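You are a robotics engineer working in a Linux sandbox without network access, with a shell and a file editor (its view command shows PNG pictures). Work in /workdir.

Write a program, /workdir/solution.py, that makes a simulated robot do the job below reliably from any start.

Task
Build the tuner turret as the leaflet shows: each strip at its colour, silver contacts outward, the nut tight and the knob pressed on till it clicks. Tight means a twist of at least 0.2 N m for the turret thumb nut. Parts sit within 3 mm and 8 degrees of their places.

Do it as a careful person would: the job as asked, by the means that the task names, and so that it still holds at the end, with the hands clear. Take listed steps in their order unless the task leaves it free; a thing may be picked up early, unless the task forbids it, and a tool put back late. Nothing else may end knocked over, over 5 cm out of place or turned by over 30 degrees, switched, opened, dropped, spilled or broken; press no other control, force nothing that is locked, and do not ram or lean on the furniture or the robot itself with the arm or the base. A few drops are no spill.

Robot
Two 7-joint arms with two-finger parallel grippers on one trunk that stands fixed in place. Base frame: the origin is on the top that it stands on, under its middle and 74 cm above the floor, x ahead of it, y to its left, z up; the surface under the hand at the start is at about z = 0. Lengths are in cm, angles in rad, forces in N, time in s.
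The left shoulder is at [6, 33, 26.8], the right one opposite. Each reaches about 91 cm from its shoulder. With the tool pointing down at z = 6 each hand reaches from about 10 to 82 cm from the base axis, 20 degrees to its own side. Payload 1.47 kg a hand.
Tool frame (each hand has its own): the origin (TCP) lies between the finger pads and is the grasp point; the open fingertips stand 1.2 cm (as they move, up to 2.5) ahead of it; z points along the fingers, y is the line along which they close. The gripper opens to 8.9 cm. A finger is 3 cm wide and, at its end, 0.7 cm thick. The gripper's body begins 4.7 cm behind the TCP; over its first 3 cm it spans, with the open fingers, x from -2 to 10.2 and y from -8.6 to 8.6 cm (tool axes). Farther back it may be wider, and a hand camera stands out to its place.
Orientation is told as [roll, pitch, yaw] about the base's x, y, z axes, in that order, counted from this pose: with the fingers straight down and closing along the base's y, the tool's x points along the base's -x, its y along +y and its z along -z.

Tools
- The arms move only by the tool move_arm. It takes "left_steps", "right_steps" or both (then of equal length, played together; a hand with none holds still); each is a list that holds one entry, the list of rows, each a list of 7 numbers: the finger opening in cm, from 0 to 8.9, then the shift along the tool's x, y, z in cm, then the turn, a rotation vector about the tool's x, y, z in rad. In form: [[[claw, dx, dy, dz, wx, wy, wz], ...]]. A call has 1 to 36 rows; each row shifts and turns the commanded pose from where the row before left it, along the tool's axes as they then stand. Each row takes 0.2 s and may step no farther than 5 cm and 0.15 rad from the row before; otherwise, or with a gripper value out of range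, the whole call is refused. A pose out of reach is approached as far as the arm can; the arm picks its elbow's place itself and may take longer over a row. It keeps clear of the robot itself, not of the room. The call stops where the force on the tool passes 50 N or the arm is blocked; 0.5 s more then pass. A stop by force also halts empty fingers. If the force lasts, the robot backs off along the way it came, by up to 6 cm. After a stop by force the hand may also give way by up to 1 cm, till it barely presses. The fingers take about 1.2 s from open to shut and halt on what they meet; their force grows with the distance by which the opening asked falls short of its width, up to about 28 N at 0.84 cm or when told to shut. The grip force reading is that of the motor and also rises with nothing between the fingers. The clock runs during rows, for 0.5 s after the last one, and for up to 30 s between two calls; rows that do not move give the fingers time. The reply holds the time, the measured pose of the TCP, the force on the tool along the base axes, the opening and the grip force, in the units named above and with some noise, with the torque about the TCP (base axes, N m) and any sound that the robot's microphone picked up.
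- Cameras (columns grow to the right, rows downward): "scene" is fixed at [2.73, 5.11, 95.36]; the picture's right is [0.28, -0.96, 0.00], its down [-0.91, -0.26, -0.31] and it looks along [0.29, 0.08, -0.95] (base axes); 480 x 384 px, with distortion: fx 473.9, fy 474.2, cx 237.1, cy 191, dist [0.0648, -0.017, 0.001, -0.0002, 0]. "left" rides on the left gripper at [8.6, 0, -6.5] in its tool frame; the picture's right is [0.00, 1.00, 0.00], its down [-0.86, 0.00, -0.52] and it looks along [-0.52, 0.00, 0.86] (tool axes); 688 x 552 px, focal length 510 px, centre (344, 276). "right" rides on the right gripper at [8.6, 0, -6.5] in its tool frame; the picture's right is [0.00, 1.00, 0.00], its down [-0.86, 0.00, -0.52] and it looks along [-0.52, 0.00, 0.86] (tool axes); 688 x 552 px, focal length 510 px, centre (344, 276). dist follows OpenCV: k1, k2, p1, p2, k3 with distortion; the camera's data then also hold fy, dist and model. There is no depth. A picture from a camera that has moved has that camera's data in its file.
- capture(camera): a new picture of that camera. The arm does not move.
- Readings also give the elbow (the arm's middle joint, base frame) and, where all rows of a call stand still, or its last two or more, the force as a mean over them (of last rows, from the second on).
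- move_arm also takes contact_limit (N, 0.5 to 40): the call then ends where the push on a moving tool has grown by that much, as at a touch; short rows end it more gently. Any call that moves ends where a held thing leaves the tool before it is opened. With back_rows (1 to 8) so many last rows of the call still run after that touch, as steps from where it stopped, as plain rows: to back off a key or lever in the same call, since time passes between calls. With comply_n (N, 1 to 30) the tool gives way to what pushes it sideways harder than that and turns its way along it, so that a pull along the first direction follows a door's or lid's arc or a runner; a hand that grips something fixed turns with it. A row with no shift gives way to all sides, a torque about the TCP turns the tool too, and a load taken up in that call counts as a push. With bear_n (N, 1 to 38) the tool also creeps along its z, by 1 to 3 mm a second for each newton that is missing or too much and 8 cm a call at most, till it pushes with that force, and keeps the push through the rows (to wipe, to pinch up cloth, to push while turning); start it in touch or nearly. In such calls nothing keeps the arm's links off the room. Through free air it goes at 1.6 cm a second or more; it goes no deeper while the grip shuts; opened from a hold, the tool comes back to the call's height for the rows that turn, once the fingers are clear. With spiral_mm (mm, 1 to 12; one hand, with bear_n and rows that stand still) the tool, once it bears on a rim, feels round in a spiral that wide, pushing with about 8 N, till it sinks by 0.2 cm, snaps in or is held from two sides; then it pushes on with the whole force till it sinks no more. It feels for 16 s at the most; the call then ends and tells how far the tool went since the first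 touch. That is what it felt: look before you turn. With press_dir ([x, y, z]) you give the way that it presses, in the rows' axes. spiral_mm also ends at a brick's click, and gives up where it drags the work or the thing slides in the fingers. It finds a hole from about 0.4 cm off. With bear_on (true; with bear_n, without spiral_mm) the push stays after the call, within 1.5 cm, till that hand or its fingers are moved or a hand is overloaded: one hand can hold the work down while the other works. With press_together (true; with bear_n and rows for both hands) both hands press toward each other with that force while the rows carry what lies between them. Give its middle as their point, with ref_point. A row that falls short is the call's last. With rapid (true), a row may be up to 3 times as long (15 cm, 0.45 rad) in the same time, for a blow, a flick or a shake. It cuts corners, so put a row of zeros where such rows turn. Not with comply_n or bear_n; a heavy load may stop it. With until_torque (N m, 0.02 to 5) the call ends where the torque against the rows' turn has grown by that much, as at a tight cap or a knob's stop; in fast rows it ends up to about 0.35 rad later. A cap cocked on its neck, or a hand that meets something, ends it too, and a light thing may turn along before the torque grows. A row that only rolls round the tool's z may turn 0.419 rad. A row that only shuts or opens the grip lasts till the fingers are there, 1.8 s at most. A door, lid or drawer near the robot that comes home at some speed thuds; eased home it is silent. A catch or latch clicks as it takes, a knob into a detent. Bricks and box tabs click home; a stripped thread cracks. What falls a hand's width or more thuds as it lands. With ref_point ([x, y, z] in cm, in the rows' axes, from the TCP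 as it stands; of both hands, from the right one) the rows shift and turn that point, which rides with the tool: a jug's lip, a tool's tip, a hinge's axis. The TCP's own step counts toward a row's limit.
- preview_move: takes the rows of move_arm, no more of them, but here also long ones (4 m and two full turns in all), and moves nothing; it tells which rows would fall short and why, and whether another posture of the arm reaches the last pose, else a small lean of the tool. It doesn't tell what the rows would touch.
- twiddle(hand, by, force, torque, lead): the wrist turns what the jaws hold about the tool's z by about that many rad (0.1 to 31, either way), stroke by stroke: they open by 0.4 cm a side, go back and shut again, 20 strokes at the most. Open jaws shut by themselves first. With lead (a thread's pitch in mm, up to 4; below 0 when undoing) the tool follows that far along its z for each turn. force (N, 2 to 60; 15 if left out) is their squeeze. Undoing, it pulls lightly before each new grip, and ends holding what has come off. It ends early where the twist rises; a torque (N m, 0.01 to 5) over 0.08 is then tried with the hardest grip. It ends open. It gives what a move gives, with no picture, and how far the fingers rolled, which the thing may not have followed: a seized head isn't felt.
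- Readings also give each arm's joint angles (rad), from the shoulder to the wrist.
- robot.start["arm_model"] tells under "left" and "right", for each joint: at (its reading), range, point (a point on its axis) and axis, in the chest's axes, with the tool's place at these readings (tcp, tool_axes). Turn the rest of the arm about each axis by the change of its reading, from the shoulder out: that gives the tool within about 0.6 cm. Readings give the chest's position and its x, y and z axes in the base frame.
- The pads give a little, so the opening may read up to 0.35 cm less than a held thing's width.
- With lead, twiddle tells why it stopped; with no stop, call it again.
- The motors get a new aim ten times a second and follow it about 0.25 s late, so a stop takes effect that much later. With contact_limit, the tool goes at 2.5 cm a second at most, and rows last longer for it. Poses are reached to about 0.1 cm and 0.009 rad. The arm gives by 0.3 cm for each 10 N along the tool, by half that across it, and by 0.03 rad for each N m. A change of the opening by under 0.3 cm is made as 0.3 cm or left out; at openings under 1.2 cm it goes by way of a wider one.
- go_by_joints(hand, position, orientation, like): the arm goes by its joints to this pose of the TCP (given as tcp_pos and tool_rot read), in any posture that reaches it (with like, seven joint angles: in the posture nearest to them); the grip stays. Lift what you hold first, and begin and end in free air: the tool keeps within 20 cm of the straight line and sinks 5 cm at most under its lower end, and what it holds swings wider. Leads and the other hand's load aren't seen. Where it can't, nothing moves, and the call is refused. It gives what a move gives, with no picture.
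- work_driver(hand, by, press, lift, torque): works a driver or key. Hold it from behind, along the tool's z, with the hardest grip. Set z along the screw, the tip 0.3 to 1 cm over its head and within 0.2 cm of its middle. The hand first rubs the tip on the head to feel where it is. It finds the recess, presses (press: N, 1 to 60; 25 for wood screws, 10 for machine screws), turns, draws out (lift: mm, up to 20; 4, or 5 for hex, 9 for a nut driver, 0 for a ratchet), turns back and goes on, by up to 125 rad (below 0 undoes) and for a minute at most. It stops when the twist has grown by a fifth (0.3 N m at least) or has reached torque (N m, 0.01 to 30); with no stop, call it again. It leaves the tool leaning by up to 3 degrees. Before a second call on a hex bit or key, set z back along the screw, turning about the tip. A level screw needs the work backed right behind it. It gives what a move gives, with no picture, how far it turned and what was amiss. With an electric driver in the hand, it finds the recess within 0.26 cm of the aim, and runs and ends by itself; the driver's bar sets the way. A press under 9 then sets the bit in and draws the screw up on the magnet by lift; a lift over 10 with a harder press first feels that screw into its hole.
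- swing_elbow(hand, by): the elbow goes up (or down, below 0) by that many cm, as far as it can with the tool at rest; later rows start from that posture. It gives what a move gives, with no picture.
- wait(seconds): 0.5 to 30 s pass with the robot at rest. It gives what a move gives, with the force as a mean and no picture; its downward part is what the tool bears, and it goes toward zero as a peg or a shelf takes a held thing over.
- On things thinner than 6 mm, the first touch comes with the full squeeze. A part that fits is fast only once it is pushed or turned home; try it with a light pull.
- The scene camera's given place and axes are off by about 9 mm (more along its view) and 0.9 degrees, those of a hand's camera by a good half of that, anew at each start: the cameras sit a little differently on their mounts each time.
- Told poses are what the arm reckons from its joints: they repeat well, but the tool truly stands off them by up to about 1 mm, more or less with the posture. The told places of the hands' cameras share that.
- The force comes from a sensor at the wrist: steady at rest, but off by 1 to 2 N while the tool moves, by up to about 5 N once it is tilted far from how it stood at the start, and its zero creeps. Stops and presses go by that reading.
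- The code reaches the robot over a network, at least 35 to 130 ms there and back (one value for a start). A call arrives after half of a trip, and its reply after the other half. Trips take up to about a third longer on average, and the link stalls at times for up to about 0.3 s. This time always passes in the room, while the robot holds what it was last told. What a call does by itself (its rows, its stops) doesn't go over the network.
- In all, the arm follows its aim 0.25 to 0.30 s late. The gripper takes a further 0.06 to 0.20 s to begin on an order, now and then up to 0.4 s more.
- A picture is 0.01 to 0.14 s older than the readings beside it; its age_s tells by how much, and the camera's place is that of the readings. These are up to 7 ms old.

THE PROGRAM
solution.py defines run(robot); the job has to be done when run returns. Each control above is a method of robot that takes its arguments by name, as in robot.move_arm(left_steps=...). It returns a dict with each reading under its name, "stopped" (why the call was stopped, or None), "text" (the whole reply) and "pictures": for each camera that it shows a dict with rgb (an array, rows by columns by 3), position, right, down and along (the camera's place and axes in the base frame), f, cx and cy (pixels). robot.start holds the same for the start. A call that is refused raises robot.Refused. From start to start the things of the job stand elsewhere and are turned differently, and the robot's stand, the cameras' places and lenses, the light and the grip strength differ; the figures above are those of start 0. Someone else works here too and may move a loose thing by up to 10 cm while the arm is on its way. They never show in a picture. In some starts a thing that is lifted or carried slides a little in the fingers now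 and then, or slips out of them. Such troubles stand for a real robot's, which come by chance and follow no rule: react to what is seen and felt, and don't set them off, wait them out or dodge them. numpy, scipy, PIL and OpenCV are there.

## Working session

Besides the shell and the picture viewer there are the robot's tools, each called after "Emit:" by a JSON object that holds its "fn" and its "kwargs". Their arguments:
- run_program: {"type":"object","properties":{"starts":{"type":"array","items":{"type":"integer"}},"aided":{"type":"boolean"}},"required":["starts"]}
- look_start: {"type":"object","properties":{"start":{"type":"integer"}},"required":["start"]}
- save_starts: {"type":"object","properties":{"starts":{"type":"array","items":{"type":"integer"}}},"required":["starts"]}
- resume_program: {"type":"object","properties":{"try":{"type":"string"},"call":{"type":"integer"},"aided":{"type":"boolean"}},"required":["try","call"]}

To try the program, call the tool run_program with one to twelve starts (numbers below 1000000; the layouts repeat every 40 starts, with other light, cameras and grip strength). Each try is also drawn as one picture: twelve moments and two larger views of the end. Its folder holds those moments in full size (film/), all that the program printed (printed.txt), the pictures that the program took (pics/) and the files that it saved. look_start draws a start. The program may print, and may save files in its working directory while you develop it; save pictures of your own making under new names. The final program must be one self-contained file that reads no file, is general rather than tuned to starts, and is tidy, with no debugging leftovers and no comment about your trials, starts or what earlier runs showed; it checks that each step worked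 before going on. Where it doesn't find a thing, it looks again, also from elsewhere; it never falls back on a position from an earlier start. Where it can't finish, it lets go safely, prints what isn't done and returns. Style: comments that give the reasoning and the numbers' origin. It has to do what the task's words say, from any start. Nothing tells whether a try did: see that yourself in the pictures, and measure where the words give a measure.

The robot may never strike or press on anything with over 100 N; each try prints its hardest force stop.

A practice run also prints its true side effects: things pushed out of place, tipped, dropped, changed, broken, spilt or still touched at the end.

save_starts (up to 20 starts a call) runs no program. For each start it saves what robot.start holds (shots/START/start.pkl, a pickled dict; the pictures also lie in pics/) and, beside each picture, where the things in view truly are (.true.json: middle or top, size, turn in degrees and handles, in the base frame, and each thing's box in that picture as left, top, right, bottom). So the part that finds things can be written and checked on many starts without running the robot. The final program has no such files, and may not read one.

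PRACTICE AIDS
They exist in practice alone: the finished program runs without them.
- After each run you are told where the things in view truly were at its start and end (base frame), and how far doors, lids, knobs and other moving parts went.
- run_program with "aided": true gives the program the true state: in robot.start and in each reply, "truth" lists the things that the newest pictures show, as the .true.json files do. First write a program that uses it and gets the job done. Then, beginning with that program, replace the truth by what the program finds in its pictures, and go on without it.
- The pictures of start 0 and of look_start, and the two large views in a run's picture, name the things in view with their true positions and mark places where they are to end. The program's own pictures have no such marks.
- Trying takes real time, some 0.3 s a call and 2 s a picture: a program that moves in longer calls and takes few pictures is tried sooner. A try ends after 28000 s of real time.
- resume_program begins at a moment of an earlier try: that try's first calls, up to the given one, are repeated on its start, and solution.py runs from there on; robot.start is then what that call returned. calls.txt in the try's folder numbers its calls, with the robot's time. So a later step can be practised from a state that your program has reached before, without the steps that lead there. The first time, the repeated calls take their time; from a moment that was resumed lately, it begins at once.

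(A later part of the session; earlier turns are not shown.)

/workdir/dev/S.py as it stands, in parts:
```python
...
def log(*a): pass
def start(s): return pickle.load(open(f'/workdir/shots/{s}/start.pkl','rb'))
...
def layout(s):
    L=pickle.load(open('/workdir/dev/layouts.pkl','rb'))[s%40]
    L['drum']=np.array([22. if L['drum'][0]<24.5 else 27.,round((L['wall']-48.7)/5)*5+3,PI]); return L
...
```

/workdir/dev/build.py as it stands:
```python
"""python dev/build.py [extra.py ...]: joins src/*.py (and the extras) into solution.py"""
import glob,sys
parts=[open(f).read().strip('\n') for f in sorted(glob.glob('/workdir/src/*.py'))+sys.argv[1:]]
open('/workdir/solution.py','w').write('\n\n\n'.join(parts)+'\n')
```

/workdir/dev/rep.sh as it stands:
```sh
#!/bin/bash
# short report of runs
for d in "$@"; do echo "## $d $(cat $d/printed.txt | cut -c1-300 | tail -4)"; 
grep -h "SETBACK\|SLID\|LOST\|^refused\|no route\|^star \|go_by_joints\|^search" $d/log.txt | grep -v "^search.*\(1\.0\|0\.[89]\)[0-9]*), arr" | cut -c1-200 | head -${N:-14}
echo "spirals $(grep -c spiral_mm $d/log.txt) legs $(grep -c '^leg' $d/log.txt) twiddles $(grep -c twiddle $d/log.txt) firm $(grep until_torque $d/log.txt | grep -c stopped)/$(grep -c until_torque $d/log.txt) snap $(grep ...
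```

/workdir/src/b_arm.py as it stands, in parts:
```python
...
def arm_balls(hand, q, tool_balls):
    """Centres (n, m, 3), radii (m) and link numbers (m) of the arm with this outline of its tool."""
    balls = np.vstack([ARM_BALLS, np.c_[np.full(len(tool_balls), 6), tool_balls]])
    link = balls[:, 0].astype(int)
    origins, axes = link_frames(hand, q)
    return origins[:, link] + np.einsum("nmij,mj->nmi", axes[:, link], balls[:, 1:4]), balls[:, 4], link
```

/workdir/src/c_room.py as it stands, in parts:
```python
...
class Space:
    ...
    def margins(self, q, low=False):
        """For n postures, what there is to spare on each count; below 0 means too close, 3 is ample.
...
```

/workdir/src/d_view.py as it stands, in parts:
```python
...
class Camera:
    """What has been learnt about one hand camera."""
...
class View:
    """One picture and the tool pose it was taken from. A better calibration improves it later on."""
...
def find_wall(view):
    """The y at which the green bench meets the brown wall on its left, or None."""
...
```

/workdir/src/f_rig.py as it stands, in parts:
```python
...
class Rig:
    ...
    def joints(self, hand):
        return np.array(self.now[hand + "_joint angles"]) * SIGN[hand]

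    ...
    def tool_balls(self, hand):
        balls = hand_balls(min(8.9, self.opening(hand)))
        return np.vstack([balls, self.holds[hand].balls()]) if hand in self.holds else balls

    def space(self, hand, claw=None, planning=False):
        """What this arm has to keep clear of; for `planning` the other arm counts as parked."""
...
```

Emit:
{"fn": "run_program", "kwargs": {"starts": [45,47,59,63,69,71,72,78], "aided": true}}

```text
start 45: the program ran to its end; ended at 1028 s after 557 calls; force stops 0; side effects: none; picture: runs/023_start45/film.png
truly, at the start (base frame, cm): red channel strip middle [24.6, 24.2, 3.9], turned -93.0 degrees; orange channel strip middle [20.1, 36.4, 3.9], turned -93.0 degrees; yellow channel strip middle [24.9, 32.2, 3.9], turned -93.0 degrees; green channel strip middle [29.7, 28.0, 3.9], turned -93.0 degrees; blue channel strip middle [19.6, 24.4, 3.9], turned -93.0 degrees; purple channel strip middle [30.1, 35.9, 3.9], turned -93.0 degrees; grey channel strip middle [19.9, 32.4, 3.9], turned -93.0 degrees; white channel strip middle [24.7, 28.2, 3.9], turned -93.0 degrees; brown channel strip middle [29.6, 24.0, 3.9], turned -93.0 degrees; black channel strip middle [25.1, 36.2, 3.9], turned -93.0 degrees; pink channel strip middle [29.9, 32.0, 3.9], turned -93.0 degrees; teal channel strip middle [19.7, 28.4, 3.9], turned -93.0 degrees; retaining plate middle [23.1, -10.0, 0.7], turned -175.0 degrees; detent star middle [30.7, -14.4, 0.6], turned -175.0 degrees; nylon collar middle [36.5, 16.5, 0.5], turned -134.0 degrees; turret thumb nut middle [15.0, -1.8, 0.7], turned 125.0 degrees
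truly, at the end (base frame, cm): red channel strip middle [23.7, 8.0, 6.2], turned -91.0 degrees; orange channel strip middle [24.2, 9.6, 6.2], turned -119.0 degrees; yellow channel strip middle [25.3, 10.8, 6.2], turned -154.0 degrees; green channel strip middle [27.0, 11.3, 6.2], turned -179.0 degrees; blue channel strip middle [28.6, 10.8, 6.2], turned 154.0 degrees; purple channel strip middle [29.9, 9.6, 6.2], turned 122.0 degrees; grey channel strip middle [30.3, 8.0, 6.2], turned 90.0 degrees; white channel strip middle [29.9, 6.3, 6.2], turned 60.0 degrees; brown channel strip middle [28.7, 5.1, 6.2], turned 30.0 degrees; black channel strip middle [27.0, 4.7, 6.2], turned -1.0 degrees; pink channel strip middle [25.4, 5.2, 6.2], turned -30.0 degrees; teal channel strip middle [24.1, 6.4, 6.2], turned -60.0 degrees; retaining plate middle [27.0, 8.0, 10.4], turned -143.0 degrees; detent star middle [27.0, 8.0, 11.6], turned -151.0 degrees; nylon collar middle [27.0, 8.0, 12.7], turned -69.0 degrees; channel knob middle [27.0, 8.0, 15.8], turned -63.0 degrees

start 47: the program ran to its end; ended at 1049 s after 559 calls; force stops 0; side effects: none; picture: runs/023_start47/film.png
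truly, at the start (base frame, cm): red channel strip middle [23.1, 22.1, 3.9], turned -87.0 degrees; yellow channel strip middle [22.7, 30.0, 3.9], turned -87.0 degrees; green channel strip middle [27.9, 26.3, 3.9], turned -87.0 degrees; blue channel strip middle [18.1, 21.8, 3.9], turned -87.0 degrees; purple channel strip middle [27.5, 34.3, 3.9], turned -87.0 degrees; grey channel strip middle [17.7, 29.8, 3.9], turned -87.0 degrees; white channel strip middle [22.9, 26.1, 3.9], turned -87.0 degrees; brown channel strip middle [28.1, 22.3, 3.9], turned -87.0 degrees; black channel strip middle [22.5, 34.0, 3.9], turned -87.0 degrees; pink channel strip middle [27.7, 30.3, 3.9], turned -87.0 degrees; teal channel strip middle [17.9, 25.8, 3.9], turned -87.0 degrees; retaining plate middle [27.7, -17.3, 0.7], turned 111.0 degrees; detent star middle [35.5, -7.8, 0.6], turned -4.0 degrees; nylon collar middle [25.3, -8.3, 0.5], turned 102.0 degrees; turret thumb nut middle [9.9, 6.3, 0.7], turned -166.0 degrees; channel knob middle [12.4, -7.6, 1.0], turned 127.0 degrees
truly, at the end (base frame, cm): red channel strip middle [23.7, 8.0, 6.2], turned -91.0 degrees; orange channel strip middle [24.1, 9.6, 6.2], turned -120.0 degrees; yellow channel strip middle [25.4, 10.8, 6.2], turned -150.0 degrees; green channel strip middle [27.0, 11.3, 6.2], turned 179.0 degrees; blue channel strip middle [28.7, 10.9, 6.2], turned 151.0 degrees; purple channel strip middle [29.8, 9.7, 6.2], turned 118.0 degrees; grey channel strip middle [30.3, 8.0, 6.2], turned 90.0 degrees; white channel strip middle [29.9, 6.3, 6.2], turned 60.0 degrees; brown channel strip middle [28.7, 5.2, 6.2], turned 31.0 degrees; black channel strip middle [27.0, 4.7, 6.2], turned 1.0 degrees; pink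 channel strip middle [25.3, 5.2, 6.2], turned -27.0 degrees; teal channel strip middle [24.1, 6.3, 6.2], turned -64.0 degrees; retaining plate middle [27.0, 8.0, 10.4], turned 171.0 degrees; detent star middle [27.0, 8.0, 11.6], turned 0.0 degrees; nylon collar middle [27.0, 8.0, 12.7], turned 130.0 degrees; turret thumb nut middle [27.0, 8.0, 13.9], turned 149.0 degrees
LEANT 136.4 ['the left upper arm leant on something, up to 41 N', 'stopped (left hand): the arm was blocked; the commanded pose is now the measured one']
LEANT 140.8 ['the left upper arm leant on something, up to 45 N', 'hardest press of base, trunk or arm so far: 35 N', 'stopped (left hand): the arm was blocked (upper arm on something outside); the commanded pose is now the measured one']

start 59: the program ran to its end; ended at 966 s after 524 calls; force stops 0; side effects: none; picture: runs/023_start59/film.png
truly, at the start (base frame, cm): red channel strip middle [21.0, 20.9, 3.9], turned -100.0 degrees; yellow channel strip middle [22.5, 28.8, 3.9], turned -100.0 degrees; green channel strip middle [26.7, 24.0, 3.9], turned -100.0 degrees; blue channel strip middle [16.1, 21.8, 3.9], turned -100.0 degrees; purple channel strip middle [28.1, 31.8, 3.9], turned -100.0 degrees; grey channel strip middle [17.5, 29.7, 3.9], turned -100.0 degrees; white channel strip middle [21.7, 24.8, 3.9], turned -100.0 degrees; brown channel strip middle [26.0, 20.0, 3.9], turned -100.0 degrees; black channel strip middle [23.2, 32.7, 3.9], turned -100.0 degrees; pink channel strip middle [27.4, 27.9, 3.9], turned -100.0 degrees; teal channel strip middle [16.8, 25.7, 3.9], turned -100.0 degrees; retaining plate middle [32.9, -11.0, 0.7], turned 109.0 degrees; detent star middle [38.1, -3.5, 0.6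], turned 89.0 degrees; nylon collar middle [28.2, -20.9, 0.5], turned -49.0 degrees; turret thumb nut middle [16.1, 11.4, 0.7], turned -57.0 degrees; channel knob middle [15.2, -5.6, 1.0], turned 0.0 degrees
truly, at the end (base frame, cm): red channel strip middle [23.7, 8.0, 6.2], turned -88.0 degrees; orange channel strip middle [24.1, 9.7, 6.2], turned -120.0 degrees; yellow channel strip middle [25.4, 10.9, 6.2], turned -150.0 degrees; green channel strip middle [27.0, 11.3, 6.2], turned -179.0 degrees; blue channel strip middle [28.6, 10.9, 6.2], turned 149.0 degrees; purple channel strip middle [29.8, 9.6, 6.2], turned 120.0 degrees; grey channel strip middle [30.3, 8.0, 6.2], turned 90.0 degrees; white channel strip middle [29.9, 6.3, 6.2], turned 57.0 degrees; brown channel strip middle [28.7, 5.2, 6.2], turned 30.0 degrees; black channel strip middle [27.0, 4.7, 6.2], turned 1.0 degrees; pink channel strip middle [25.3, 5.2, 6.2], turned -30.0 degrees; teal channel strip middle [24.1, 6.4, 6.2], turned -61.0 degrees; retaining plate middle [27.0, 8.0, 10.4], turned 142.0 degrees; detent star middle [27.0, 8.0, 11.6], turned 118.0 degrees; nylon collar middle [27.0, 8.0, 12.7], turned 22.0 degrees; turret thumb nut middle [27.0, 8.0, 13.9], turned -73.0 degrees

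start 63: the program ran to its end; ended at 975 s after 557 calls; force stops 0; side effects: none; picture: runs/023_start63/film.png
truly, at the start (base frame, cm): red channel strip middle [23.2, 19.2, 3.9], turned -88.0 degrees; orange channel strip middle [17.9, 31.0, 3.9], turned -88.0 degrees; yellow channel strip middle [23.0, 27.2, 3.9], turned -88.0 degrees; green channel strip middle [28.1, 23.3, 3.9], turned -88.0 degrees; blue channel strip middle [18.3, 19.0, 3.9], turned -88.0 degrees; purple channel strip middle [27.8, 31.3, 3.9], turned -88.0 degrees; grey channel strip middle [18.0, 27.0, 3.9], turned -88.0 degrees; white channel strip middle [23.1, 23.2, 3.9], turned -88.0 degrees; brown channel strip middle [28.2, 19.3, 3.9], turned -88.0 degrees; black channel strip middle [22.9, 31.2, 3.9], turned -88.0 degrees; pink channel strip middle [28.0, 27.3, 3.9], turned -88.0 degrees; teal channel strip middle [18.1, 23.0, 3.9], turned -88.0 degrees; retaining plate middle [34.6, -7.0, 0.7], turned 159.0 degrees; detent star middle [44.9, 9.2, 0.6], turned 14.0 degrees; nylon collar middle [18.1, -8.0, 0.5], turned -4.0 degrees; turret thumb nut middle [4.4, 7.3, 0.7], turned 165.0 degrees
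truly, at the end (base frame, cm): red channel strip middle [23.7, 8.0, 6.2], turned -90.0 degrees; orange channel strip middle [24.2, 9.6, 6.2], turned -120.0 degrees; yellow channel strip middle [25.3, 10.8, 6.2], turned -149.0 degrees; green channel strip middle [27.0, 11.3, 6.2], turned -180.0 degrees; blue channel strip middle [28.6, 10.8, 6.2], turned 150.0 degrees; purple channel strip middle [29.9, 9.6, 6.2], turned 117.0 degrees; grey channel strip middle [30.3, 8.0, 6.2], turned 90.0 degrees; white channel strip middle [29.8, 6.3, 6.2], turned 60.0 degrees; brown channel strip middle [28.7, 5.2, 6.2], turned 31.0 degrees; black channel strip middle [27.0, 4.7, 6.2], turned 0.0 degrees; pink channel strip middle [25.3, 5.1, 6.2], turned -30.0 degrees; teal channel strip middle [24.2, 6.4, 6.2], turned -60.0 degrees; retaining plate middle [27.0, 8.0, 10.4], turned -171.0 degrees; detent star middle [27.0, 8.0, 11.6], turned -1.0 degrees; nylon collar middle [27.0, 8.0, 12.7], turned -7.0 degrees; turret thumb nut middle [27.0, 8.0, 13.9], turned -180.0 degrees

start 69: the program ran to its end; ended at 990 s after 572 calls; force stops 0; side effects: none; picture: runs/023_start69/film.png
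truly, at the start (base frame, cm): red channel strip middle [26.4, 28.2, 3.9], turned -91.0 degrees; orange channel strip middle [21.6, 40.3, 3.9], turned -91.0 degrees; yellow channel strip middle [26.6, 36.2, 3.9], turned -91.0 degrees; green channel strip middle [31.5, 32.1, 3.9], turned -91.0 degrees; blue channel strip middle [21.4, 28.3, 3.9], turned -91.0 degrees; purple channel strip middle [31.6, 40.1, 3.9], turned -91.0 degrees; grey channel strip middle [21.6, 36.3, 3.9], turned -91.0 degrees; white channel strip middle [26.5, 32.2, 3.9], turned -91.0 degrees; brown channel strip middle [31.4, 28.1, 3.9], turned -91.0 degrees; black channel strip middle [26.6, 40.2, 3.9], turned -91.0 degrees; pink channel strip middle [31.6, 36.1, 3.9], turned -91.0 degrees; teal channel strip middle [21.5, 32.3, 3.9], turned -91.0 degrees; retaining plate middle [37.5, 7.5, 0.7], turned 81.0 degrees; detent star middle [18.5, -8.1, 0.6], turned -39.0 degrees; nylon collar middle [31.8, 20.8, 0.5], turned -144.0 degrees; turret thumb nut middle [4.4, 15.3, 0.7], turned -60.0 degrees
truly, at the end (base frame, cm): red channel strip middle [18.7, 13.0, 6.2], turned -87.0 degrees; orange channel strip middle [19.1, 14.7, 6.2], turned -120.0 degrees; yellow channel strip middle [20.4, 15.8, 6.2], turned -151.0 degrees; green channel strip middle [22.0, 16.3, 6.2], turned -180.0 degrees; blue channel strip middle [23.6, 15.9, 6.2], turned 150.0 degrees; purple channel strip middle [24.9, 14.6, 6.2], turned 120.0 degrees; grey channel strip middle [25.3, 13.0, 6.2], turned 91.0 degrees; white channel strip middle [24.8, 11.3, 6.2], turned 61.0 degrees; brown channel strip middle [23.7, 10.2, 6.2], turned 29.0 degrees; black channel strip middle [22.0, 9.7, 6.2], turned 3.0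 degrees; pink channel strip middle [20.3, 10.2, 6.2], turned -28.0 degrees; teal channel strip middle [19.2, 11.4, 6.2], turned -60.0 degrees; retaining plate middle [22.1, 13.0, 10.4], turned 112.0 degrees; detent star middle [22.0, 13.0, 11.6], turned -1.0 degrees; nylon collar middle [22.0, 12.9, 12.7], turned -145.0 degrees; turret thumb nut middle [22.0, 13.0, 13.9], turned 13.0 degrees

start 71: the program ran to its end; ended at 1042 s after 560 calls; force stops 0; side effects: none; picture: runs/023_start71/film.png
truly, at the start (base frame, cm): red channel strip middle [23.8, 23.1, 3.9], turned -77.0 degrees; orange channel strip middle [16.2, 33.6, 3.9], turned -77.0 degrees; yellow channel strip middle [22.0, 30.9, 3.9], turned -77.0 degrees; green channel strip middle [27.8, 28.1, 3.9], turned -77.0 degrees; blue channel strip middle [18.9, 21.9, 3.9], turned -77.0 degrees; purple channel strip middle [25.9, 35.9, 3.9], turned -77.0 degrees; grey channel strip middle [17.1, 29.7, 3.9], turned -77.0 degrees; white channel strip middle [22.9, 27.0, 3.9], turned -77.0 degrees; brown channel strip middle [28.7, 24.2, 3.9], turned -77.0 degrees; black channel strip middle [21.0, 34.8, 3.9], turned -77.0 degrees; pink channel strip middle [26.8, 32.0, 3.9], turned -77.0 degrees; teal channel strip middle [18.0, 25.8, 3.9], turned -77.0 degrees; retaining plate middle [40.6, -6.2, 0.7], turned 108.0 degrees; detent star middle [20.3, -5.1, 0.6], turned 145.0 degrees; nylon collar middle [40.6, 2.6, 0.5], turned 132.0 degrees; turret thumb nut middle [10.0, 4.2, 0.7], turned -11.0 degrees
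truly, at the end (base frame, cm): red channel strip middle [23.7, 8.0, 6.2], turned -90.0 degrees; orange channel strip middle [24.1, 9.7, 6.2], turned -120.0 degrees; yellow channel strip middle [25.3, 10.8, 6.2], turned -150.0 degrees; green channel strip middle [27.0, 11.3, 6.2], turned -180.0 degrees; blue channel strip middle [28.7, 10.9, 6.2], turned 150.0 degrees; purple channel strip middle [29.9, 9.6, 6.2], turned 121.0 degrees; grey channel strip middle [30.3, 8.0, 6.2], turned 90.0 degrees; white channel strip middle [29.9, 6.3, 6.2], turned 59.0 degrees; brown channel strip middle [28.6, 5.1, 6.2], turned 33.0 degrees; black channel strip middle [27.0, 4.7, 6.2], turned 1.0 degrees; pink channel strip middle [25.3, 5.1, 6.2], turned -30.0 degrees; teal channel strip middle [24.2, 6.4, 6.2], turned -60.0 degrees; retaining plate middle [27.0, 8.1, 10.4], turned 138.0 degrees; detent star middle [27.0, 8.0, 11.6], turned 149.0 degrees; nylon collar middle [27.0, 8.1, 12.7], turned 131.0 degrees; turret thumb nut middle [27.0, 8.0, 13.9], turned -85.0 degrees

start 72: the program ran to its end; ended at 979 s after 532 calls; force stops 0; side effects: none; picture: runs/023_start72/film.png
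truly, at the start (base frame, cm): red channel strip middle [31.1, 22.5, 3.9], turned -66.0 degrees; orange channel strip middle [21.6, 31.4, 3.9], turned -66.0 degrees; yellow channel strip middle [27.8, 29.8, 3.9], turned -66.0 degrees; green channel strip middle [34.0, 28.2, 3.9], turned -66.0 degrees; blue channel strip middle [26.6, 20.5, 3.9], turned -66.0 degrees; purple channel strip middle [30.7, 35.5, 3.9], turned -66.0 degrees; grey channel strip middle [23.3, 27.7, 3.9], turned -66.0 degrees; white channel strip middle [29.5, 26.2, 3.9], turned -66.0 degrees; brown channel strip middle [35.7, 24.6, 3.9], turned -66.0 degrees; black channel strip middle [26.2, 33.4, 3.9], turned -66.0 degrees; pink channel strip middle [32.4, 31.9, 3.9], turned -66.0 degrees; teal channel strip middle [24.9, 24.1, 3.9], turned -66.0 degrees; retaining plate middle [27.6, -7.7, 0.7], turned 162.0 degrees; detent star middle [9.0, 1.5, 0.6], turned 124.0 degrees; turret thumb nut middle [19.8, -3.3, 0.7], turned 38.0 degrees; channel knob middle [9.9, -21.3, 1.0], turned -88.0 degrees
truly, at the end (base frame, cm): red channel strip middle [23.7, 8.0, 6.2], turned -91.0 degrees; orange channel strip middle [24.2, 9.7, 6.2], turned -121.0 degrees; yellow channel strip middle [25.3, 10.8, 6.2], turned -151.0 degrees; green channel strip middle [27.1, 11.3, 6.2], turned -180.0 degrees; blue channel strip middle [28.7, 10.8, 6.2], turned 150.0 degrees; purple channel strip middle [29.9, 9.6, 6.2], turned 121.0 degrees; grey channel strip middle [30.3, 7.9, 6.2], turned 90.0 degrees; white channel strip middle [29.8, 6.3, 6.2], turned 61.0 degrees; brown channel strip middle [28.6, 5.2, 6.2], turned 31.0 degrees; black channel strip middle [27.0, 4.7, 6.2], turned 1.0 degrees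; pink channel strip middle [25.4, 5.1, 6.2], turned -31.0 degrees; teal channel strip middle [24.2, 6.3, 6.2], turned -60.0 degrees; retaining plate middle [27.0, 8.0, 10.4], turned -159.0 degrees; detent star middle [27.0, 8.0, 11.6], turned 92.0 degrees; turret thumb nut middle [27.0, 8.0, 13.9], turned 53.0 degrees; channel knob middle [27.0, 8.0, 15.8], turned 122.0 degrees

start 78: the program ran to its end; ended at 981 s after 542 calls; force stops 0; side effects: none; picture: runs/023_start78/film.png
truly, at the start (base frame, cm): red channel strip middle [27.3, 39.1, 3.9], turned -60.0 degrees; orange channel strip middle [17.0, 47.0, 3.9], turned -60.0 degrees; yellow channel strip middle [23.3, 46.0, 3.9], turned -60.0 degrees; green channel strip middle [29.7, 45.1, 3.9], turned -60.0 degrees; blue channel strip middle [23.0, 36.6, 3.9], turned -60.0 degrees; purple channel strip middle [25.7, 52.0, 3.9], turned -60.0 degrees; grey channel strip middle [19.0, 43.5, 3.9], turned -60.0 degrees; white channel strip middle [25.3, 42.6, 3.9], turned -60.0 degrees; brown channel strip middle [31.7, 41.6, 3.9], turned -60.0 degrees; black channel strip middle [21.3, 49.5, 3.9], turned -60.0 degrees; pink channel strip middle [27.7, 48.5, 3.9], turned -60.0 degrees; teal channel strip middle [21.0, 40.1, 3.9], turned -60.0 degrees; retaining plate middle [28.2, 5.8, 0.7], turned 59.0 degrees; detent star middle [36.5, 28.2, 0.6], turned 92.0 degrees; nylon collar middle [31.7, 15.2, 0.5], turned 142.0 degrees; turret leaflet middle [54.3, 14.8, 13.3], turned -101.0 degrees
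truly, at the end (base frame, cm): red channel strip middle [18.7, 23.0, 6.2], turned -89.0 degrees; orange channel strip middle [19.2, 24.7, 6.2], turned -118.0 degrees; yellow channel strip middle [20.4, 25.9, 6.2], turned -150.0 degrees; green channel strip middle [22.0, 26.3, 6.2], turned 179.0 degrees; blue channel strip middle [23.7, 25.8, 6.2], turned 151.0 degrees; purple channel strip middle [24.9, 24.7, 6.2], turned 121.0 degrees; grey channel strip middle [25.3, 23.0, 6.2], turned 88.0 degrees; white channel strip middle [24.9, 21.4, 6.2], turned 60.0 degrees; brown channel strip middle [23.7, 20.2, 6.2], turned 29.0 degrees; black channel strip middle [22.1, 19.7, 6.2], turned 0.0 degrees; pink channel strip middle [20.3, 20.1, 6.2], turned -30.0 degrees; teal channel strip middle [19.2, 21.3, 6.2], turned -58.0 degrees; retaining plate middle [22.1, 23.0, 10.4], turned 97.0 degrees; detent star middle [22.0, 23.0, 11.6], turned 90.0 degrees; nylon collar middle [22.0, 23.0, 12.7], turned 141.0 degrees; channel knob middle [22.0, 23.0, 15.8], turned 72.0 degrees
```

```bash
cd /workdir && dev/rep.sh runs/023*; grep -h "^lift" runs/023*/log.txt | awk '{printf "%.2f\n",$2}' | sort -n | uniq -c | tr '\n' ' '
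```

```text
## runs/023_start45 
refused left [-1.59  0.22  1.36  0.72  0.07  1.29 -1.83] [-2.05  0.35  1.52  1.19  1.11  0.57 -1.11] it found no way there; nothing moved
refused left [-1.59  0.22  1.36  0.72  0.07  1.29 -1.83] [-1.94  0.4   1.72  1.23  1.04  0.53 -1.24] it found no way there; nothing moved
refused left [-1.59  0.22  1.36  0.72  0.07  1.29 -1.83] [-1.76  0.45  1.81  1.1   0.81  0.7  -1.48] it found no way there; nothing moved
refused left [-1.59  0.22  1.36  0.72  0.07  1.29 -1.83] [-1.77 -0.02  1.06  1.27 -0.79  0.42 -1.52] it found no way there; nothing moved
refused left [-1.59  0.22  1.36  0.72  0.07  1.29 -1.83] [-1.58  0.02  0.92  1.27 -0.84  0.43 -1.45] it found no way there; nothing moved
refused left [-1.59  0.22  1.36  0.72  0.07  1.29 -1.83] [-1.9  -0.08  1.13  1.26 -0.73  0.41 -1.61] it found no way there; nothing moved
search detent star (np.float64(0.7159047722816467), array([ 30.69, -14.47,   0.  ]))
star 0.7638888888888888 7.5208259155308
star 0.7430555555555556 -0.2236258921707757
SETBACK the fingers missed the nylon collar 
SLID nylon collar 674.0 move_arm [-0.26 -0.07  0.01] dtilt 0 [40.6, 21.4, 18.5] open 1.47
spirals 1 legs 108 twiddles 16 firm 3/3 snap 1 thud 0
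## runs/023_start47 LEANT 136.4 ['the left upper arm leant on something, up to 41 N', 'stopped (left hand): the arm was blocked; the commanded pose is now the measured one']
LEANT 140.8 ['the left upper arm leant on something, up to 45 N', 'hardest press of base, trunk or arm so far: 35 N', 'stopped (left hand): the arm was blocked (upper arm on something outside); the commanded pose is now the measured one']
  go_by_joints left t=136.4 p=[-3.74, 9.13, 50.7] F=[-0.5, 0.4, 0.0] o=8.88 {'position': [-8.26134239983203, 12.750481710368124, 48.80942231905294]} ['the left upper arm leant on something, up to 41 N
  go_by_joints left t=140.8 p=[-5.47, 9.67, 49.86] F=[-0.6, 0.1, 0.0] o=8.88 {'position': [-15.641379279962699, 16.304575381766078, 44.03892979450599]} ['the left upper arm leant on something, up to 4
  go_by_joints left t=143.9 p=[-22.95, 31.1, 35.6] F=[-0.4, -0.1, -0.3] o=8.88 {'position': [-22.969882368564598, 31.09998422708528, 35.64030280719376]} ['hardest press of base, trunk or arm so far: 3
refused left [ 1.29 -0.09  1.82  1.7   0.08  2.2   0.91] [ 1.29 -0.78  1.15  1.37 -0.54  2.51  0.85] it found no way there; nothing moved
  go_by_joints left t=146.6 p=[-36.1, 37.79, 48.47] F=[-0.3, -0.1, 0.0] o=8.88 {'position': [-36.127381776849674, 37.73215501415543, 48.446311936340166]} ['hardest press of base, trunk or arm so far: 
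  go_by_joints left t=148.1 p=[-35.11, 39.08, 65.52] F=[-0.2, -0.4, 0.0] o=8.88 {'position': [-35.16087570012391, 39.07753804126706, 65.48520461370025]} ['hardest press of base, trunk or arm so far: 3
  go_by_joints left t=150.1 p=[-13.47, 38.05, 74.42] F=[-0.6, 0.3, -0.8] o=8.88 {'position': [-13.492799992543487, 38.04012813907165, 74.40005839333371]} ['hardest press of base, trunk or arm so far: 
  go_by_joints left t=152.2 p=[17.09, 40.34, 54.92] F=[-0.2, 0.0, -0.5] o=8.88 {'position': [17.091032056687276, 40.32625855932888, 54.933406286566765]} ['hardest press of base, trunk or arm so far: 3
  go_by_joints left t=154.2 p=[27.33, 26.59, 24.2] F=[0.0, 0.1, 0.1] o=8.88 {'position': [27.32524892670161, 26.586009795268904, 24.179561912151073]} ['hardest press of base, trunk or arm so far: 35 N
  go_by_joints left t=160.8 p=[40.21, 24.88, 29.48] F=[-0.3, 0.1, -0.3] o=2.96 {'position': [40.2067338702159, 24.869041026753717, 29.488682364155196]} ['hardest press of base, trunk or arm so far: 35
  go_by_joints left t=162.3 p=[49.96, 10.56, 29.33] F=[-0.7, 0.0, -0.2] o=2.96 {'position': [49.98807403332259, 10.612671888589375, 29.300599909123925]} ['hardest press of base, trunk or arm so far: 3
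  go_by_joints left t=164.0 p=[42.63, -9.92, 24.71] F=[-0.5, 0.0, 0.1] o=2.96 {'position': [42.59054302808573, -9.890220255869085, 24.668066368522943]} ['hardest press of base, trunk or arm so far: 35
  go_by_joints left t=165.6 p=[42.74, -6.37, 25.24] F=[-0.4, -0.3, 0.1] o=2.96 {'position': [42.678421700043046, -6.401385458525514, 25.243841483830813]} ['hardest press of base, trunk or arm so far: 
  go_by_joints left t=167.0 p=[40.29, 1.7, 24.8] F=[-0.3, 0.2, -0.1] o=2.96 {'position': [40.21478592627608, 1.6201279219269402, 24.773078267051403]} ['hardest press of base, trunk or arm so far: 35 N
spirals 2 legs 129 twiddles 16 firm 3/3 snap 1 thud 0
## runs/023_start59 
SLID brown strip 392.9 move_arm [0.02 0.03 0.32] dtilt 0 [28.7, 5.2, 7.2] open 1.2
star 0.6666666666666666 -0.5992220706625044
SLID nylon collar 609.6 move_arm [-0.11  0.04  0.02] dtilt 4 [27.0, 8.2, 16.5] open 1.56
SLID nylon collar 634.2 move_arm [ 0.05  0.01 -0.06] dtilt 0 [27.0, 7.9, 12.8] open 1.48
spirals 2 legs 104 twiddles 16 firm 3/3 snap 1 thud 0
## runs/023_start63 
refused left [-0.17  0.62  2.61  0.55  0.34  2.39  2.69] [-0.6   0.77  2.63  0.39  0.33  2.36  2.72] it found no way there; nothing moved
star 0.5902777777777778 8.34405198099301
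star 0.5625 -0.3704047973441179
spirals 1 legs 128 twiddles 16 firm 3/3 snap 1 thud 0
## runs/023_start69 
LOST in move_arm 515.8 stopped in row 4 (right hand): the held thing left the tool; the commanded pose is now the measured one []
SETBACK the retaining plate slipped out of the fingers [37.41  7.36 11.34]
star 0.5069444444444444 -9.300532085701429
star 0.5486111111111112 0.005013326350758888
refused left [-1.54  0.21  1.28  0.7   0.1   1.3   2.08] [-1.79 -0.13  1.04  1.35 -0.87  0.49  1.6 ] it found no way there; nothing moved
refused left [-1.54  0.21  1.28  0.7   0.1   1.3   2.08] [-1.86 -0.05  0.93  1.34 -0.87  0.49  1.8 ] it found no way there; nothing moved
refused left [-1.54  0.21  1.28  0.7   0.1   1.3   2.08] [-1.79 -0.13  1.04  1.35 -0.87  0.49  0.55] it found no way there; nothing moved
refused left [-1.54  0.21  1.28  0.7   0.1   1.3   2.08] [-1.86 -0.1   0.93  1.37 -0.86  0.49  1.97] it found no way there; nothing moved
refused left [-1.54  0.21  1.28  0.7   0.1   1.3   2.08] [-1.92 -0.02  1.03  1.28 -0.85  0.5   1.62] it found no way there; nothing moved
refused left [-1.54  0.21  1.28  0.7   0.1   1.3   2.08] [-1.85 -0.05  0.93  1.34 -0.87  0.49  0.75] it found no way there; nothing moved
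refused left [-1.54  0.21  1.28  0.7   0.1   1.3   2.08] [-1.9  -0.19  1.07  1.36 -0.81  0.45  1.49] it found no way there; nothing moved
search knob (np.float64(0.7945243716239929), array([18.43, -8.11,  0.  ]))
SETBACK the knob isn't where it was 
search knob (np.float64(0.7576272951292798), array([9.4 , 3.47, 0.  ]))
spirals 1 legs 117 twiddles 16 firm 3/3 snap 1 thud 0
## runs/023_start71 
no route
no route
no route
SLID blue strip 330.1 wait [-0.1  -0.07  0.26] dtilt 0 [28.6, 10.8, 21.1] open 1.2
SLID purple strip 375.6 go_by_joints [ 0.06 -0.03  0.33] dtilt 1 [29.8, 9.5, 21.1] open 1.2
star 0.6597222222222222 -4.589053140510926
star 0.6527777777777778 0.0708849629839726
spirals 3 legs 128 twiddles 16 firm 3/3 snap 1 thud 0
## runs/023_start72 
SLID orange strip 158.1 move_arm [ 0.25 -0.05 -0.08] dtilt 0 [24.3, 9.7, 14.8] open 1.21
SLID yellow strip 194.4 move_arm [-0.23  0.09 -0.07] dtilt 1 [25.4, 10.8, 7.6] open 1.21
star 0.6388888888888888 2.6197806501327623
SLID nylon collar 619.0 move_arm [-0.1  -0.03  0.08] dtilt 5 [27.0, 8.1, 14.9] open 1.6
SLID nylon collar 631.4 move_arm [-0.07  0.05  0.01] dtilt 2 [26.9, 8.0, 12.8] open 1.6
search knob (np.float64(0.6898786425590515), array([  9.83, -21.4 ,   0.  ]))
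spirals 2 legs 108 twiddles 16 firm 3/3 snap 1 thud 0
## runs/023_start78 
SETBACK the retaining plate isn't where it was 
LOST in move_arm 513.9 stopped in row 4 (left hand): the held thing left the tool; the commanded pose is now the measured one []
SETBACK the retaining plate slipped out of the fingers [28.14  5.86  9.98]
SLID retaining plate 538.0 go_by_joints [-0.03  0.03  0.29] dtilt 0 [22.0, 23.0, 18.4] open 2.05
star 0.5486111111111112 1.114343356352681
SETBACK the nylon collar isn't where it was 
SLID nylon collar 618.6 move_arm [-0.16  0.02 -0.27] dtilt 0 [22.0, 23.0, 12.8] open 1.48
refused left [-0.35 -0.47  0.8   2.5   0.27 -1.14 -1.84] [ 0.24 -1.12  0.15  2.45 -0.55 -1.   -1.93] it found no way there; nothing moved
spirals 1 legs 107 twiddles 16 firm 3/3 snap 1 thud 0
      2 -0.25       2 -0.20       8 -0.15      18 -0.10      19 -0.05      18 -0.00      18 0.05       4 0.10       5 0.15       1 0.20       1 0.45 
```

```bash
cd /workdir && grep -n "leant" -B8 -A6 runs/023_start47/log.txt | cut -c1-250 | head -60
```

```text
86-leg left off 0.06 [22.96 33.62 97.62] 0.3
87-leg left off 0.08 [30.11 16.97 61.73] 0.6
88-leg left off 0.08 [17.79 23.1  23.55] -1.2
89-picture v014_left_block
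90-travel left 0.0 2.4 [ 0.33 -1.04 -0.34  2.72 -0.29  1.44 -0.1 ]
91-leg left off 0.06 [11.11 18.39 22.41] 2.1
92-leg left off 0.03 [13.44 10.94 36.23] 0.7
93-leg left off 0.0 [10.06  5.45 54.56] -0.5
94:  go_by_joints left t=136.4 p=[-3.74, 9.13, 50.7] F=[-0.5, 0.4, 0.0] o=8.88 {'position': [-8.26134239983203, 12.750481710368124, 48.80942231905294]} ['the left upper arm leant on something, up to 41 N', 'stopped (left hand): the arm was blocked; t
95-leg left off 0.09 [-8.26 12.75 48.81] -0.9
96-travel left 0.0 1.9 [-0.09 -0.98 -0.04  2.73 -0.03  1.39 -0.4 ]
97:  go_by_joints left t=140.8 p=[-5.47, 9.67, 49.86] F=[-0.6, 0.1, 0.0] o=8.88 {'position': [-15.641379279962699, 16.304575381766078, 44.03892979450599]} ['the left upper arm leant on something, up to 45 N', 'hardest press of base, trunk or arm so f
98-leg left off 0.28 [-15.64  16.3   44.04] -0.1
99-travel left 0.6 2.5 [ 0.44 -1.1  -0.51  2.69 -0.45  1.5   0.43]
100-  go_by_joints left t=143.9 p=[-22.95, 31.1, 35.6] F=[-0.4, -0.1, -0.3] o=8.88 {'position': [-22.969882368564598, 31.09998422708528, 35.64030280719376]} ['hardest press of base, trunk or arm so far: 35 N']
101-leg left off 0.04 [-22.97  31.1   35.64] 4.6
102-refused left [ 1.29 -0.09  1.82  1.7   0.08  2.2   0.91] [ 1.29 -0.78  1.15  1.37 -0.54  2.51  0.85] it found no way there; nothing moved
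103-travel left 0.6 2.1 [ 0.44 -1.1  -0.51  2.69 -0.45  1.5   0.43]
```

```bash
cd /workdir && sed -n 60,112p runs/023_start47/log.txt | cut -c1-130; ls runs/023_start47; grep -n "136\.\|140\.8" runs/023_start47/calls.txt | cut -c1-400
```

```text
travel right 0.0 0.3 [ 0.62 -0.08  0.44  2.16  0.04  1.05 -0.52]
leg right off 0.01 [26.97  6.01 21.5 ] 4.8
picture v012_right_cal
travel right 0.7 1.1 [ 0.55 -0.05  0.19  2.23  0.57  1.21 -2.15]
leg right off 0.01 [25.05  4.18 22.48] 4.4
leg right off 0.02 [27.94  1.68 19.99] 0.6
picture v013_right_cal
coarse calibration 9 [26.89  8.04  3.13 -0.35 -0.2  -0.96  0.02 -0.    0.02]
calibration [26.959, 8.023, 3.136, -0.081, -0.22, -0.793, -0.001, -0.002, 0.009] 0.8867786705624543
block score 0.81163330078125
===== block
leg right off 0.03 [ 44.21 -13.08  42.38] 4.5
leg right off 0.01 [ 38.7  -36.28  64.11] 4.5
  move_arm left t=91.9 p=[52.33, 11.16, 80.15] F=[-0.6, 0.3, -0.3] o=8.88  
travel left 5.9 8.9 [ 2.7   1.02  2.68  2.71 -0.05  1.64  2.9 ]
leg left off 0.02 [48.63 30.9  97.19] 4.5
leg left off 0.29 [ 26.35  42.87 111.56] 0.3
travel left 5.9 8.6 [ 2.7   1.02  2.68  2.71 -0.05  1.64  2.9 ]
leg left off 0.05 [48.52 47.35 69.76] 1.5
leg left off 0.14 [33.41 30.64 88.05] 0.5
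leg left off 0.25 [ 16.26  37.95 104.59] 3.6
travel left 5.9 8.1 [ 2.7   1.02  2.68  2.71 -0.05  1.64  2.9 ]
leg left off 0.05 [-32.65  31.12  93.44] 5.3
leg left off 0.04 [-18.94  11.45  95.6 ] 4.7
leg left off 0.01 [ 2.09  6.21 97.09] 3.5
leg left off 0.04 [19.05 16.02 97.81] 1.9
leg left off 0.06 [22.96 33.62 97.62] 0.3
leg left off 0.08 [30.11 16.97 61.73] 0.6
leg left off 0.08 [17.79 23.1  23.55] -1.2
picture v014_left_block
travel left 0.0 2.4 [ 0.33 -1.04 -0.34  2.72 -0.29  1.44 -0.1 ]
leg left off 0.06 [11.11 18.39 22.41] 2.1
leg left off 0.03 [13.44 10.94 36.23] 0.7
leg left off 0.0 [10.06  5.45 54.56] -0.5
  go_by_joints left t=136.4 p=[-3.74, 9.13, 50.7] F=[-0.5, 0.4, 0.0] o=8.88 {'position': [-8.26134239983203, 12.750481710368124, 4
leg left off 0.09 [-8.26 12.75 48.81] -0.9
travel left 0.0 1.9 [-0.09 -0.98 -0.04  2.73 -0.03  1.39 -0.4 ]
  go_by_joints left t=140.8 p=[-5.47, 9.67, 49.86] F=[-0.6, 0.1, 0.0] o=8.88 {'position': [-15.641379279962699, 16.304575381766078
leg left off 0.28 [-15.64  16.3   44.04] -0.1
travel left 0.6 2.5 [ 0.44 -1.1  -0.51  2.69 -0.45  1.5   0.43]
  go_by_joints left t=143.9 p=[-22.95, 31.1, 35.6] F=[-0.4, -0.1, -0.3] o=8.88 {'position': [-22.969882368564598, 31.0999842270852
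leg left off 0.04 [-22.97  31.1   35.64] 4.6
refused left [ 1.29 -0.09  1.82  1.7   0.08  2.2   0.91] [ 1.29 -0.78  1.15  1.37 -0.54  2.51  0.85] it found no way there; nothin
travel left 0.6 2.1 [ 0.44 -1.1  -0.51  2.69 -0.45  1.5   0.43]
  go_by_joints left t=146.6 p=[-36.1, 37.79, 48.47] F=[-0.3, -0.1, 0.0] o=8.88 {'position': [-36.127381776849674, 37.7321550141554
leg left off 0.01 [-36.13  37.73  48.45] 1.6
  go_by_joints left t=148.1 p=[-35.11, 39.08, 65.52] F=[-0.2, -0.4, 0.0] o=8.88 {'position': [-35.16087570012391, 39.0775380412670
leg left off 0.01 [-35.16  39.08  65.49] 1.9
  go_by_joints left t=150.1 p=[-13.47, 38.05, 74.42] F=[-0.6, 0.3, -0.8] o=8.88 {'position': [-13.492799992543487, 38.040128139071
leg left off 1.06 [-13.49  38.04  74.4 ] 1.7
travel left 0.6 1.6 [ 0.44 -1.1  -0.51  2.69 -0.45  1.5   0.43]
  go_by_joints left t=152.2 p=[17.09, 40.34, 54.92] F=[-0.2, 0.0, -0.5] o=8.88 {'position': [17.091032056687276, 40.32625855932888
leg left off 0.02 [17.09 40.33 54.93] 4.5
calls.txt
film
film.png
log.txt
pics
printed.txt
solution.py
v001_right_survey.pkl
v001_right_survey.png
v002_right_survey.pkl
v002_right_survey.png
v003_left_survey.pkl
v003_left_survey.png
v004_left_cal.pkl
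v004_left_cal.png
v005_left_cal.pkl
v005_left_cal.png
v006_left_cal.pkl
v006_left_cal.png
v007_left_cal.pkl
v007_left_cal.png
v008_left_cal.pkl
v008_left_cal.png
v009_right_cal.pkl
v009_right_cal.png
v010_right_cal.pkl
v010_right_cal.png
v011_right_cal.pkl
v011_right_cal.png
v012_right_cal.pkl
v012_right_cal.png
v013_right_cal.pkl
v013_right_cal.png
v014_left_block.pkl
v014_left_block.png
v015_left_block.pkl
v015_left_block.png
v016_left_red.pkl
v016_left_red.png
v017_left_red.pkl
v017_left_red.png
v018_left_red.pkl
v018_left_red.png
v019_left_orange.pkl
v019_left_orange.png
v020_left_orange.pkl
v020_left_orange.png
v021_left_orange.pkl
v021_left_orange.png
v022_left_yellow.pkl
v022_left_yellow.png
v023_left_yellow.pkl
v023_left_yellow.png
v024_left_yellow.pkl
v024_left_yellow.png
v025_left_green.pkl
v025_left_green.png
v026_left_green.pkl
v026_left_green.png
v027_left_green.pkl
v027_left_green.png
v028_left_blue.pkl
v028_left_blue.png
v029_left_blue.pkl
v029_left_blue.png
v030_left_blue.pkl
v030_left_blue.png
v031_left_purple.pkl
v031_left_purple.png
v032_left_purple.pkl
v032_left_purple.png
v033_left_purple.pkl
v033_left_purple.png
v034_left_grey.pkl
v034_left_grey.png
v035_left_grey.pkl
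v035_left_grey.png
v036_left_grey.pkl
v036_left_grey.png
v037_left_white.pkl
v037_left_white.png
v038_left_white.pkl
v038_left_white.png
v039_left_white.pkl
v039_left_white.png
v040_left_brown.pkl
v040_left_brown.png
v041_left_brown.pkl
v041_left_brown.png
v042_left_brown.pkl
v042_left_brown.png
v043_left_black.pkl
v043_left_black.png
v044_left_black.pkl
v044_left_black.png
v045_left_black.pkl
v045_left_black.png
v046_left_pink.pkl
v046_left_pink.png
v047_left_pink.pkl
v047_left_pink.png
v048_left_pink.pkl
v048_left_pink.png
v049_left_teal.pkl
v049_left_teal.png
v050_left_teal.pkl
v050_left_teal.png
v051_left_teal.pkl
v051_left_teal.png
v052_left_plate.pkl
v052_left_plate.png
v053_left_plate.pkl
v053_left_plate.png
v054_left_plate.pkl
v054_left_plate.png
v055_left_star.pkl
v055_left_star.png
v056_left_star.pkl
v056_left_star.png
v057_left_star.pkl
v057_left_star.png
v058_left_star.pkl
v058_left_star.png
v059_left_star.pkl
v059_left_star.png
v060_left_collar.pkl
v060_left_collar.png
v061_left_collar.pkl
v061_left_collar.png
v062_left_collar.pkl
v062_left_collar.png
v063_right_nut.pkl
v063_right_nut.png
v064_right_nut.pkl
v064_right_nut.png
v065_right_nut.pkl
v065_right_nut.png
v066_right_nut.pkl
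v066_right_nut.png
v067_right_knob.pkl
v067_right_knob.png
v068_right_knob.pkl
v068_right_knob.png
v069_right_knob.pkl
v069_right_knob.png
v070_right_knob.pkl
v070_right_knob.png
82:82 136.4 s go_by_joints
83:83 140.8 s go_by_joints
```

```bash
cd /workdir && cat > /tmp/t2.py <<'EOF'
def run(robot):
    rig=Rig(robot); rig.wall=54; h='left'; rig.solids={}
    q0=rig.joints(h); print(q0.round(3).tolist(), rig.space(h).margins(q0)[0], rig.now['left_elbow'])
    c,r,l=arm_balls(h,q0,rig.tool_balls(h))
    for k in range(4): print(k,'max y',(c[0,:,1]+r)[l==k].max(),'min x',(c[0,:,0]-r)[l==k].min())
    robot.capture(camera='scene')
EOF
python dev/build.py dev/hooks.py /tmp/t2.py; python - <<'EOF'
exec(open('/workdir/dev/S.py').read())
import re
print([round(find_wall(View(start(s)['pictures']['left'],start(s)['left_tcp_pos'],Camera(),8.9)) or 0,1)-(layout(s)['drum'][1]+46) for s in range(40)])
Q={'left':[],'right':[]}
for f in _g.glob('/workdir/runs/02[13]*/log.txt'):
    for l in open(f):
        m=re.match(r'travel (\w+) (\S+) (\S+) \[(.*)\]',l)
        if m: Q[m[1]].append([float(m[2])]+[float(x) for x in m[4].split()])
for h,q in Q.items():
    q=np.array(q); print(h,len(q)); print(np.percentile(q,[0,1,5,50,95,99,100],axis=0))
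    print(q[(np.abs(q[:,1])>2.2)|(q[:,6]<0)|(q[:,0]>=4)])
EOF
```

```text
[np.float64(-0.10000000000000142), np.float64(-0.5), np.float64(-0.7999999999999972), np.float64(-0.3999999999999986), np.float64(0.5999999999999943), np.float64(-0.5), np.float64(-0.7000000000000028), np.float64(-0.29999999999999716), np.float64(-0.29999999999999716), np.float64(0.20000000000000284), np.float64(-0.7999999999999972), np.float64(-0.20000000000000284), np.float64(-0.7999999999999972), np.float64(0.4000000000000057), np.float64(0.20000000000000284), np.float64(-0.29999999999999716), np.float64(0.7000000000000028), np.float64(0.3999999999999986), np.float64(-0.20000000000000284), np.float64(-0.29999999999999716), np.float64(-0.8999999999999986), np.float64(-0.5), np.float64(-0.29999999999999716), np.float64(-0.29999999999999716), np.float64(-0.3999999999999986), np.float64(-0.10000000000000142), np.float64(0.0), np.float64(-0.29999999999999716), np.float64(0.10000000000000142), np.float64(0.29999999999999716), np.float64(-0.7999999999999972), np.float64(-0.3999999999999986), np.float64(-0.3999999999999986), np.float64(0.20000000000000284), np.float64(-0.6000000000000014), np.float64(0.09999999999999432), np.float64(0.0), np.float64(0.20000000000000284), np.float64(0.20000000000000284), np.float64(-0.6000000000000014)]
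left 419
[[-0.9  -2.88 -1.37 -2.2   1.4  -2.9  -1.54 -2.86]
 [-0.8  -2.77 -1.21 -1.16  1.76 -2.83 -1.5  -2.84]
 [-0.3  -2.53 -1.   -0.81  1.86 -2.74 -1.44 -2.72]
 [ 0.   -1.9   0.51  1.69  2.35  2.46 -1.3  -0.31]
 [ 2.51  0.44  0.93  2.58  2.71  2.77  1.85  2.41]
 [ 5.9   2.7   1.04  2.68  2.89  2.86  2.15  2.86]
 [ 6.1   2.86  1.08  2.8   2.92  2.93  2.21  2.9 ]]
[[ 5.9   2.7   1.02 ... -0.05  1.64  2.9 ]
 [ 5.9   2.7   1.02 ... -0.05  1.64  2.9 ]
 [ 5.9   2.7   1.02 ... -0.05  1.64  2.9 ]
 ...
 [ 1.3   0.98 -0.23 ...  2.66 -1.25  2.46]
 [ 0.    0.84 -0.42 ...  2.51 -1.3   2.61]
 [ 0.    0.61 -0.64 ...  2.55 -1.21  2.5 ]]
right 156
[[-0.8  -0.89 -1.1  -0.12  0.99 -0.72 -1.42 -2.62]
 [-0.74 -0.83 -1.06 -0.12  1.08 -0.56 -1.37 -2.6 ]
 [-0.5  -0.3  -0.63  0.07  1.48 -0.19  0.96 -2.57]
 [ 0.    0.51 -0.02  0.55  2.11  0.04  1.07  0.04]
 [ 0.72  0.91  0.69  1.65  2.6   0.64  1.99  2.66]
 [ 1.59  1.03  0.79  1.99  2.7   2.68  1.99  2.71]
 [ 4.8   1.15  0.83  2.11  2.74  2.82  2.1   2.71]]
[[ 4.8   0.31 -0.26  1.02  2.19  0.27  1.26  0.15]
 [ 1.5  -0.29  0.55  1.72  2.26  2.82 -1.42 -2.5 ]
 [ 0.   -0.34  0.69  1.7   2.02  2.69 -0.92 -0.6 ]
 [ 0.    0.18  0.71  1.48  1.81  2.41 -1.33 -0.77]
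 [ 1.7  -0.2   0.71  2.07  2.44  2.67 -1.41 -2.49]
 [ 0.    0.09  0.8   1.44  1.64  2.49 -1.16 -0.51]
 [ 0.    0.49  0.69  1.03  1.45  2.54 -1.34 -0.54]]
```

Emit:
{"fn": "resume_program", "kwargs": {"try": "023_start47", "call": 82}}

```text
start 47: the program ran to its end; ended at 137 s after 1 calls; force stops 0; side effects: none; picture: runs/024_start47/film.png
truly, at the start (base frame, cm): red channel strip middle [23.1, 22.1, 3.9], turned -87.0 degrees; yellow channel strip middle [22.7, 30.0, 3.9], turned -87.0 degrees; green channel strip middle [27.9, 26.3, 3.9], turned -87.0 degrees; blue channel strip middle [18.1, 21.8, 3.9], turned -87.0 degrees; purple channel strip middle [27.5, 34.3, 3.9], turned -87.0 degrees; grey channel strip middle [17.7, 29.8, 3.9], turned -87.0 degrees; white channel strip middle [22.9, 26.1, 3.9], turned -87.0 degrees; brown channel strip middle [28.1, 22.3, 3.9], turned -87.0 degrees; black channel strip middle [22.5, 34.0, 3.9], turned -87.0 degrees; pink channel strip middle [27.7, 30.3, 3.9], turned -87.0 degrees; teal channel strip middle [17.9, 25.8, 3.9], turned -87.0 degrees; retaining plate middle [27.7, -17.3, 0.7], turned 111.0 degrees; detent star middle [35.5, -7.8, 0.6], turned -4.0 degrees; nylon collar middle [25.3, -8.3, 0.5], turned 102.0 degrees; turret thumb nut middle [9.9, 6.3, 0.7], turned -166.0 degrees; channel knob middle [12.4, -7.6, 1.0], turned 127.0 degrees
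truly, at the end (base frame, cm): red channel strip middle [23.1, 22.1, 3.9], turned -87.0 degrees; yellow channel strip middle [22.7, 30.0, 3.9], turned -87.0 degrees; green channel strip middle [27.9, 26.3, 3.9], turned -87.0 degrees; blue channel strip middle [18.1, 21.8, 3.9], turned -87.0 degrees; purple channel strip middle [27.5, 34.3, 3.9], turned -87.0 degrees; grey channel strip middle [17.7, 29.8, 3.9], turned -87.0 degrees; white channel strip middle [22.9, 26.1, 3.9], turned -87.0 degrees; brown channel strip middle [28.1, 22.3, 3.9], turned -87.0 degrees; black channel strip middle [22.5, 34.0, 3.9], turned -87.0 degrees; pink channel strip middle [27.7, 30.3, 3.9], turned -87.0 degrees; teal channel strip middle [17.9, 25.8, 3.9], turned -87.0 degrees; retaining plate middle [27.7, -17.3, 0.7], turned 111.0 degrees; detent star middle [35.5, -7.8, 0.6], turned -4.0 degrees; nylon collar middle [25.3, -8.3, 0.5], turned 102.0 degrees; turret thumb nut middle [9.9, 6.3, 0.7], turned -166.0 degrees; channel knob middle [12.4, -7.6, 1.0], turned 127.0 degrees
[1.293, 0.639, 2.564, 2.014, 0.7, 1.885, 1.014] [ -1.1   25.62  40.99   4.5    0.1   23.41  20.51 277.56   5.55  10.14] [7.1, 47.19, 53.0]
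0 max y 37.9 min x 1.0999999999999996
1 max y 45.08234309475663 min x 2.762637390762543
2 max y 52.09533685553925 min x 2.167259222697374
3 max y 46.823699457385246 min x -11.942902298346254
```

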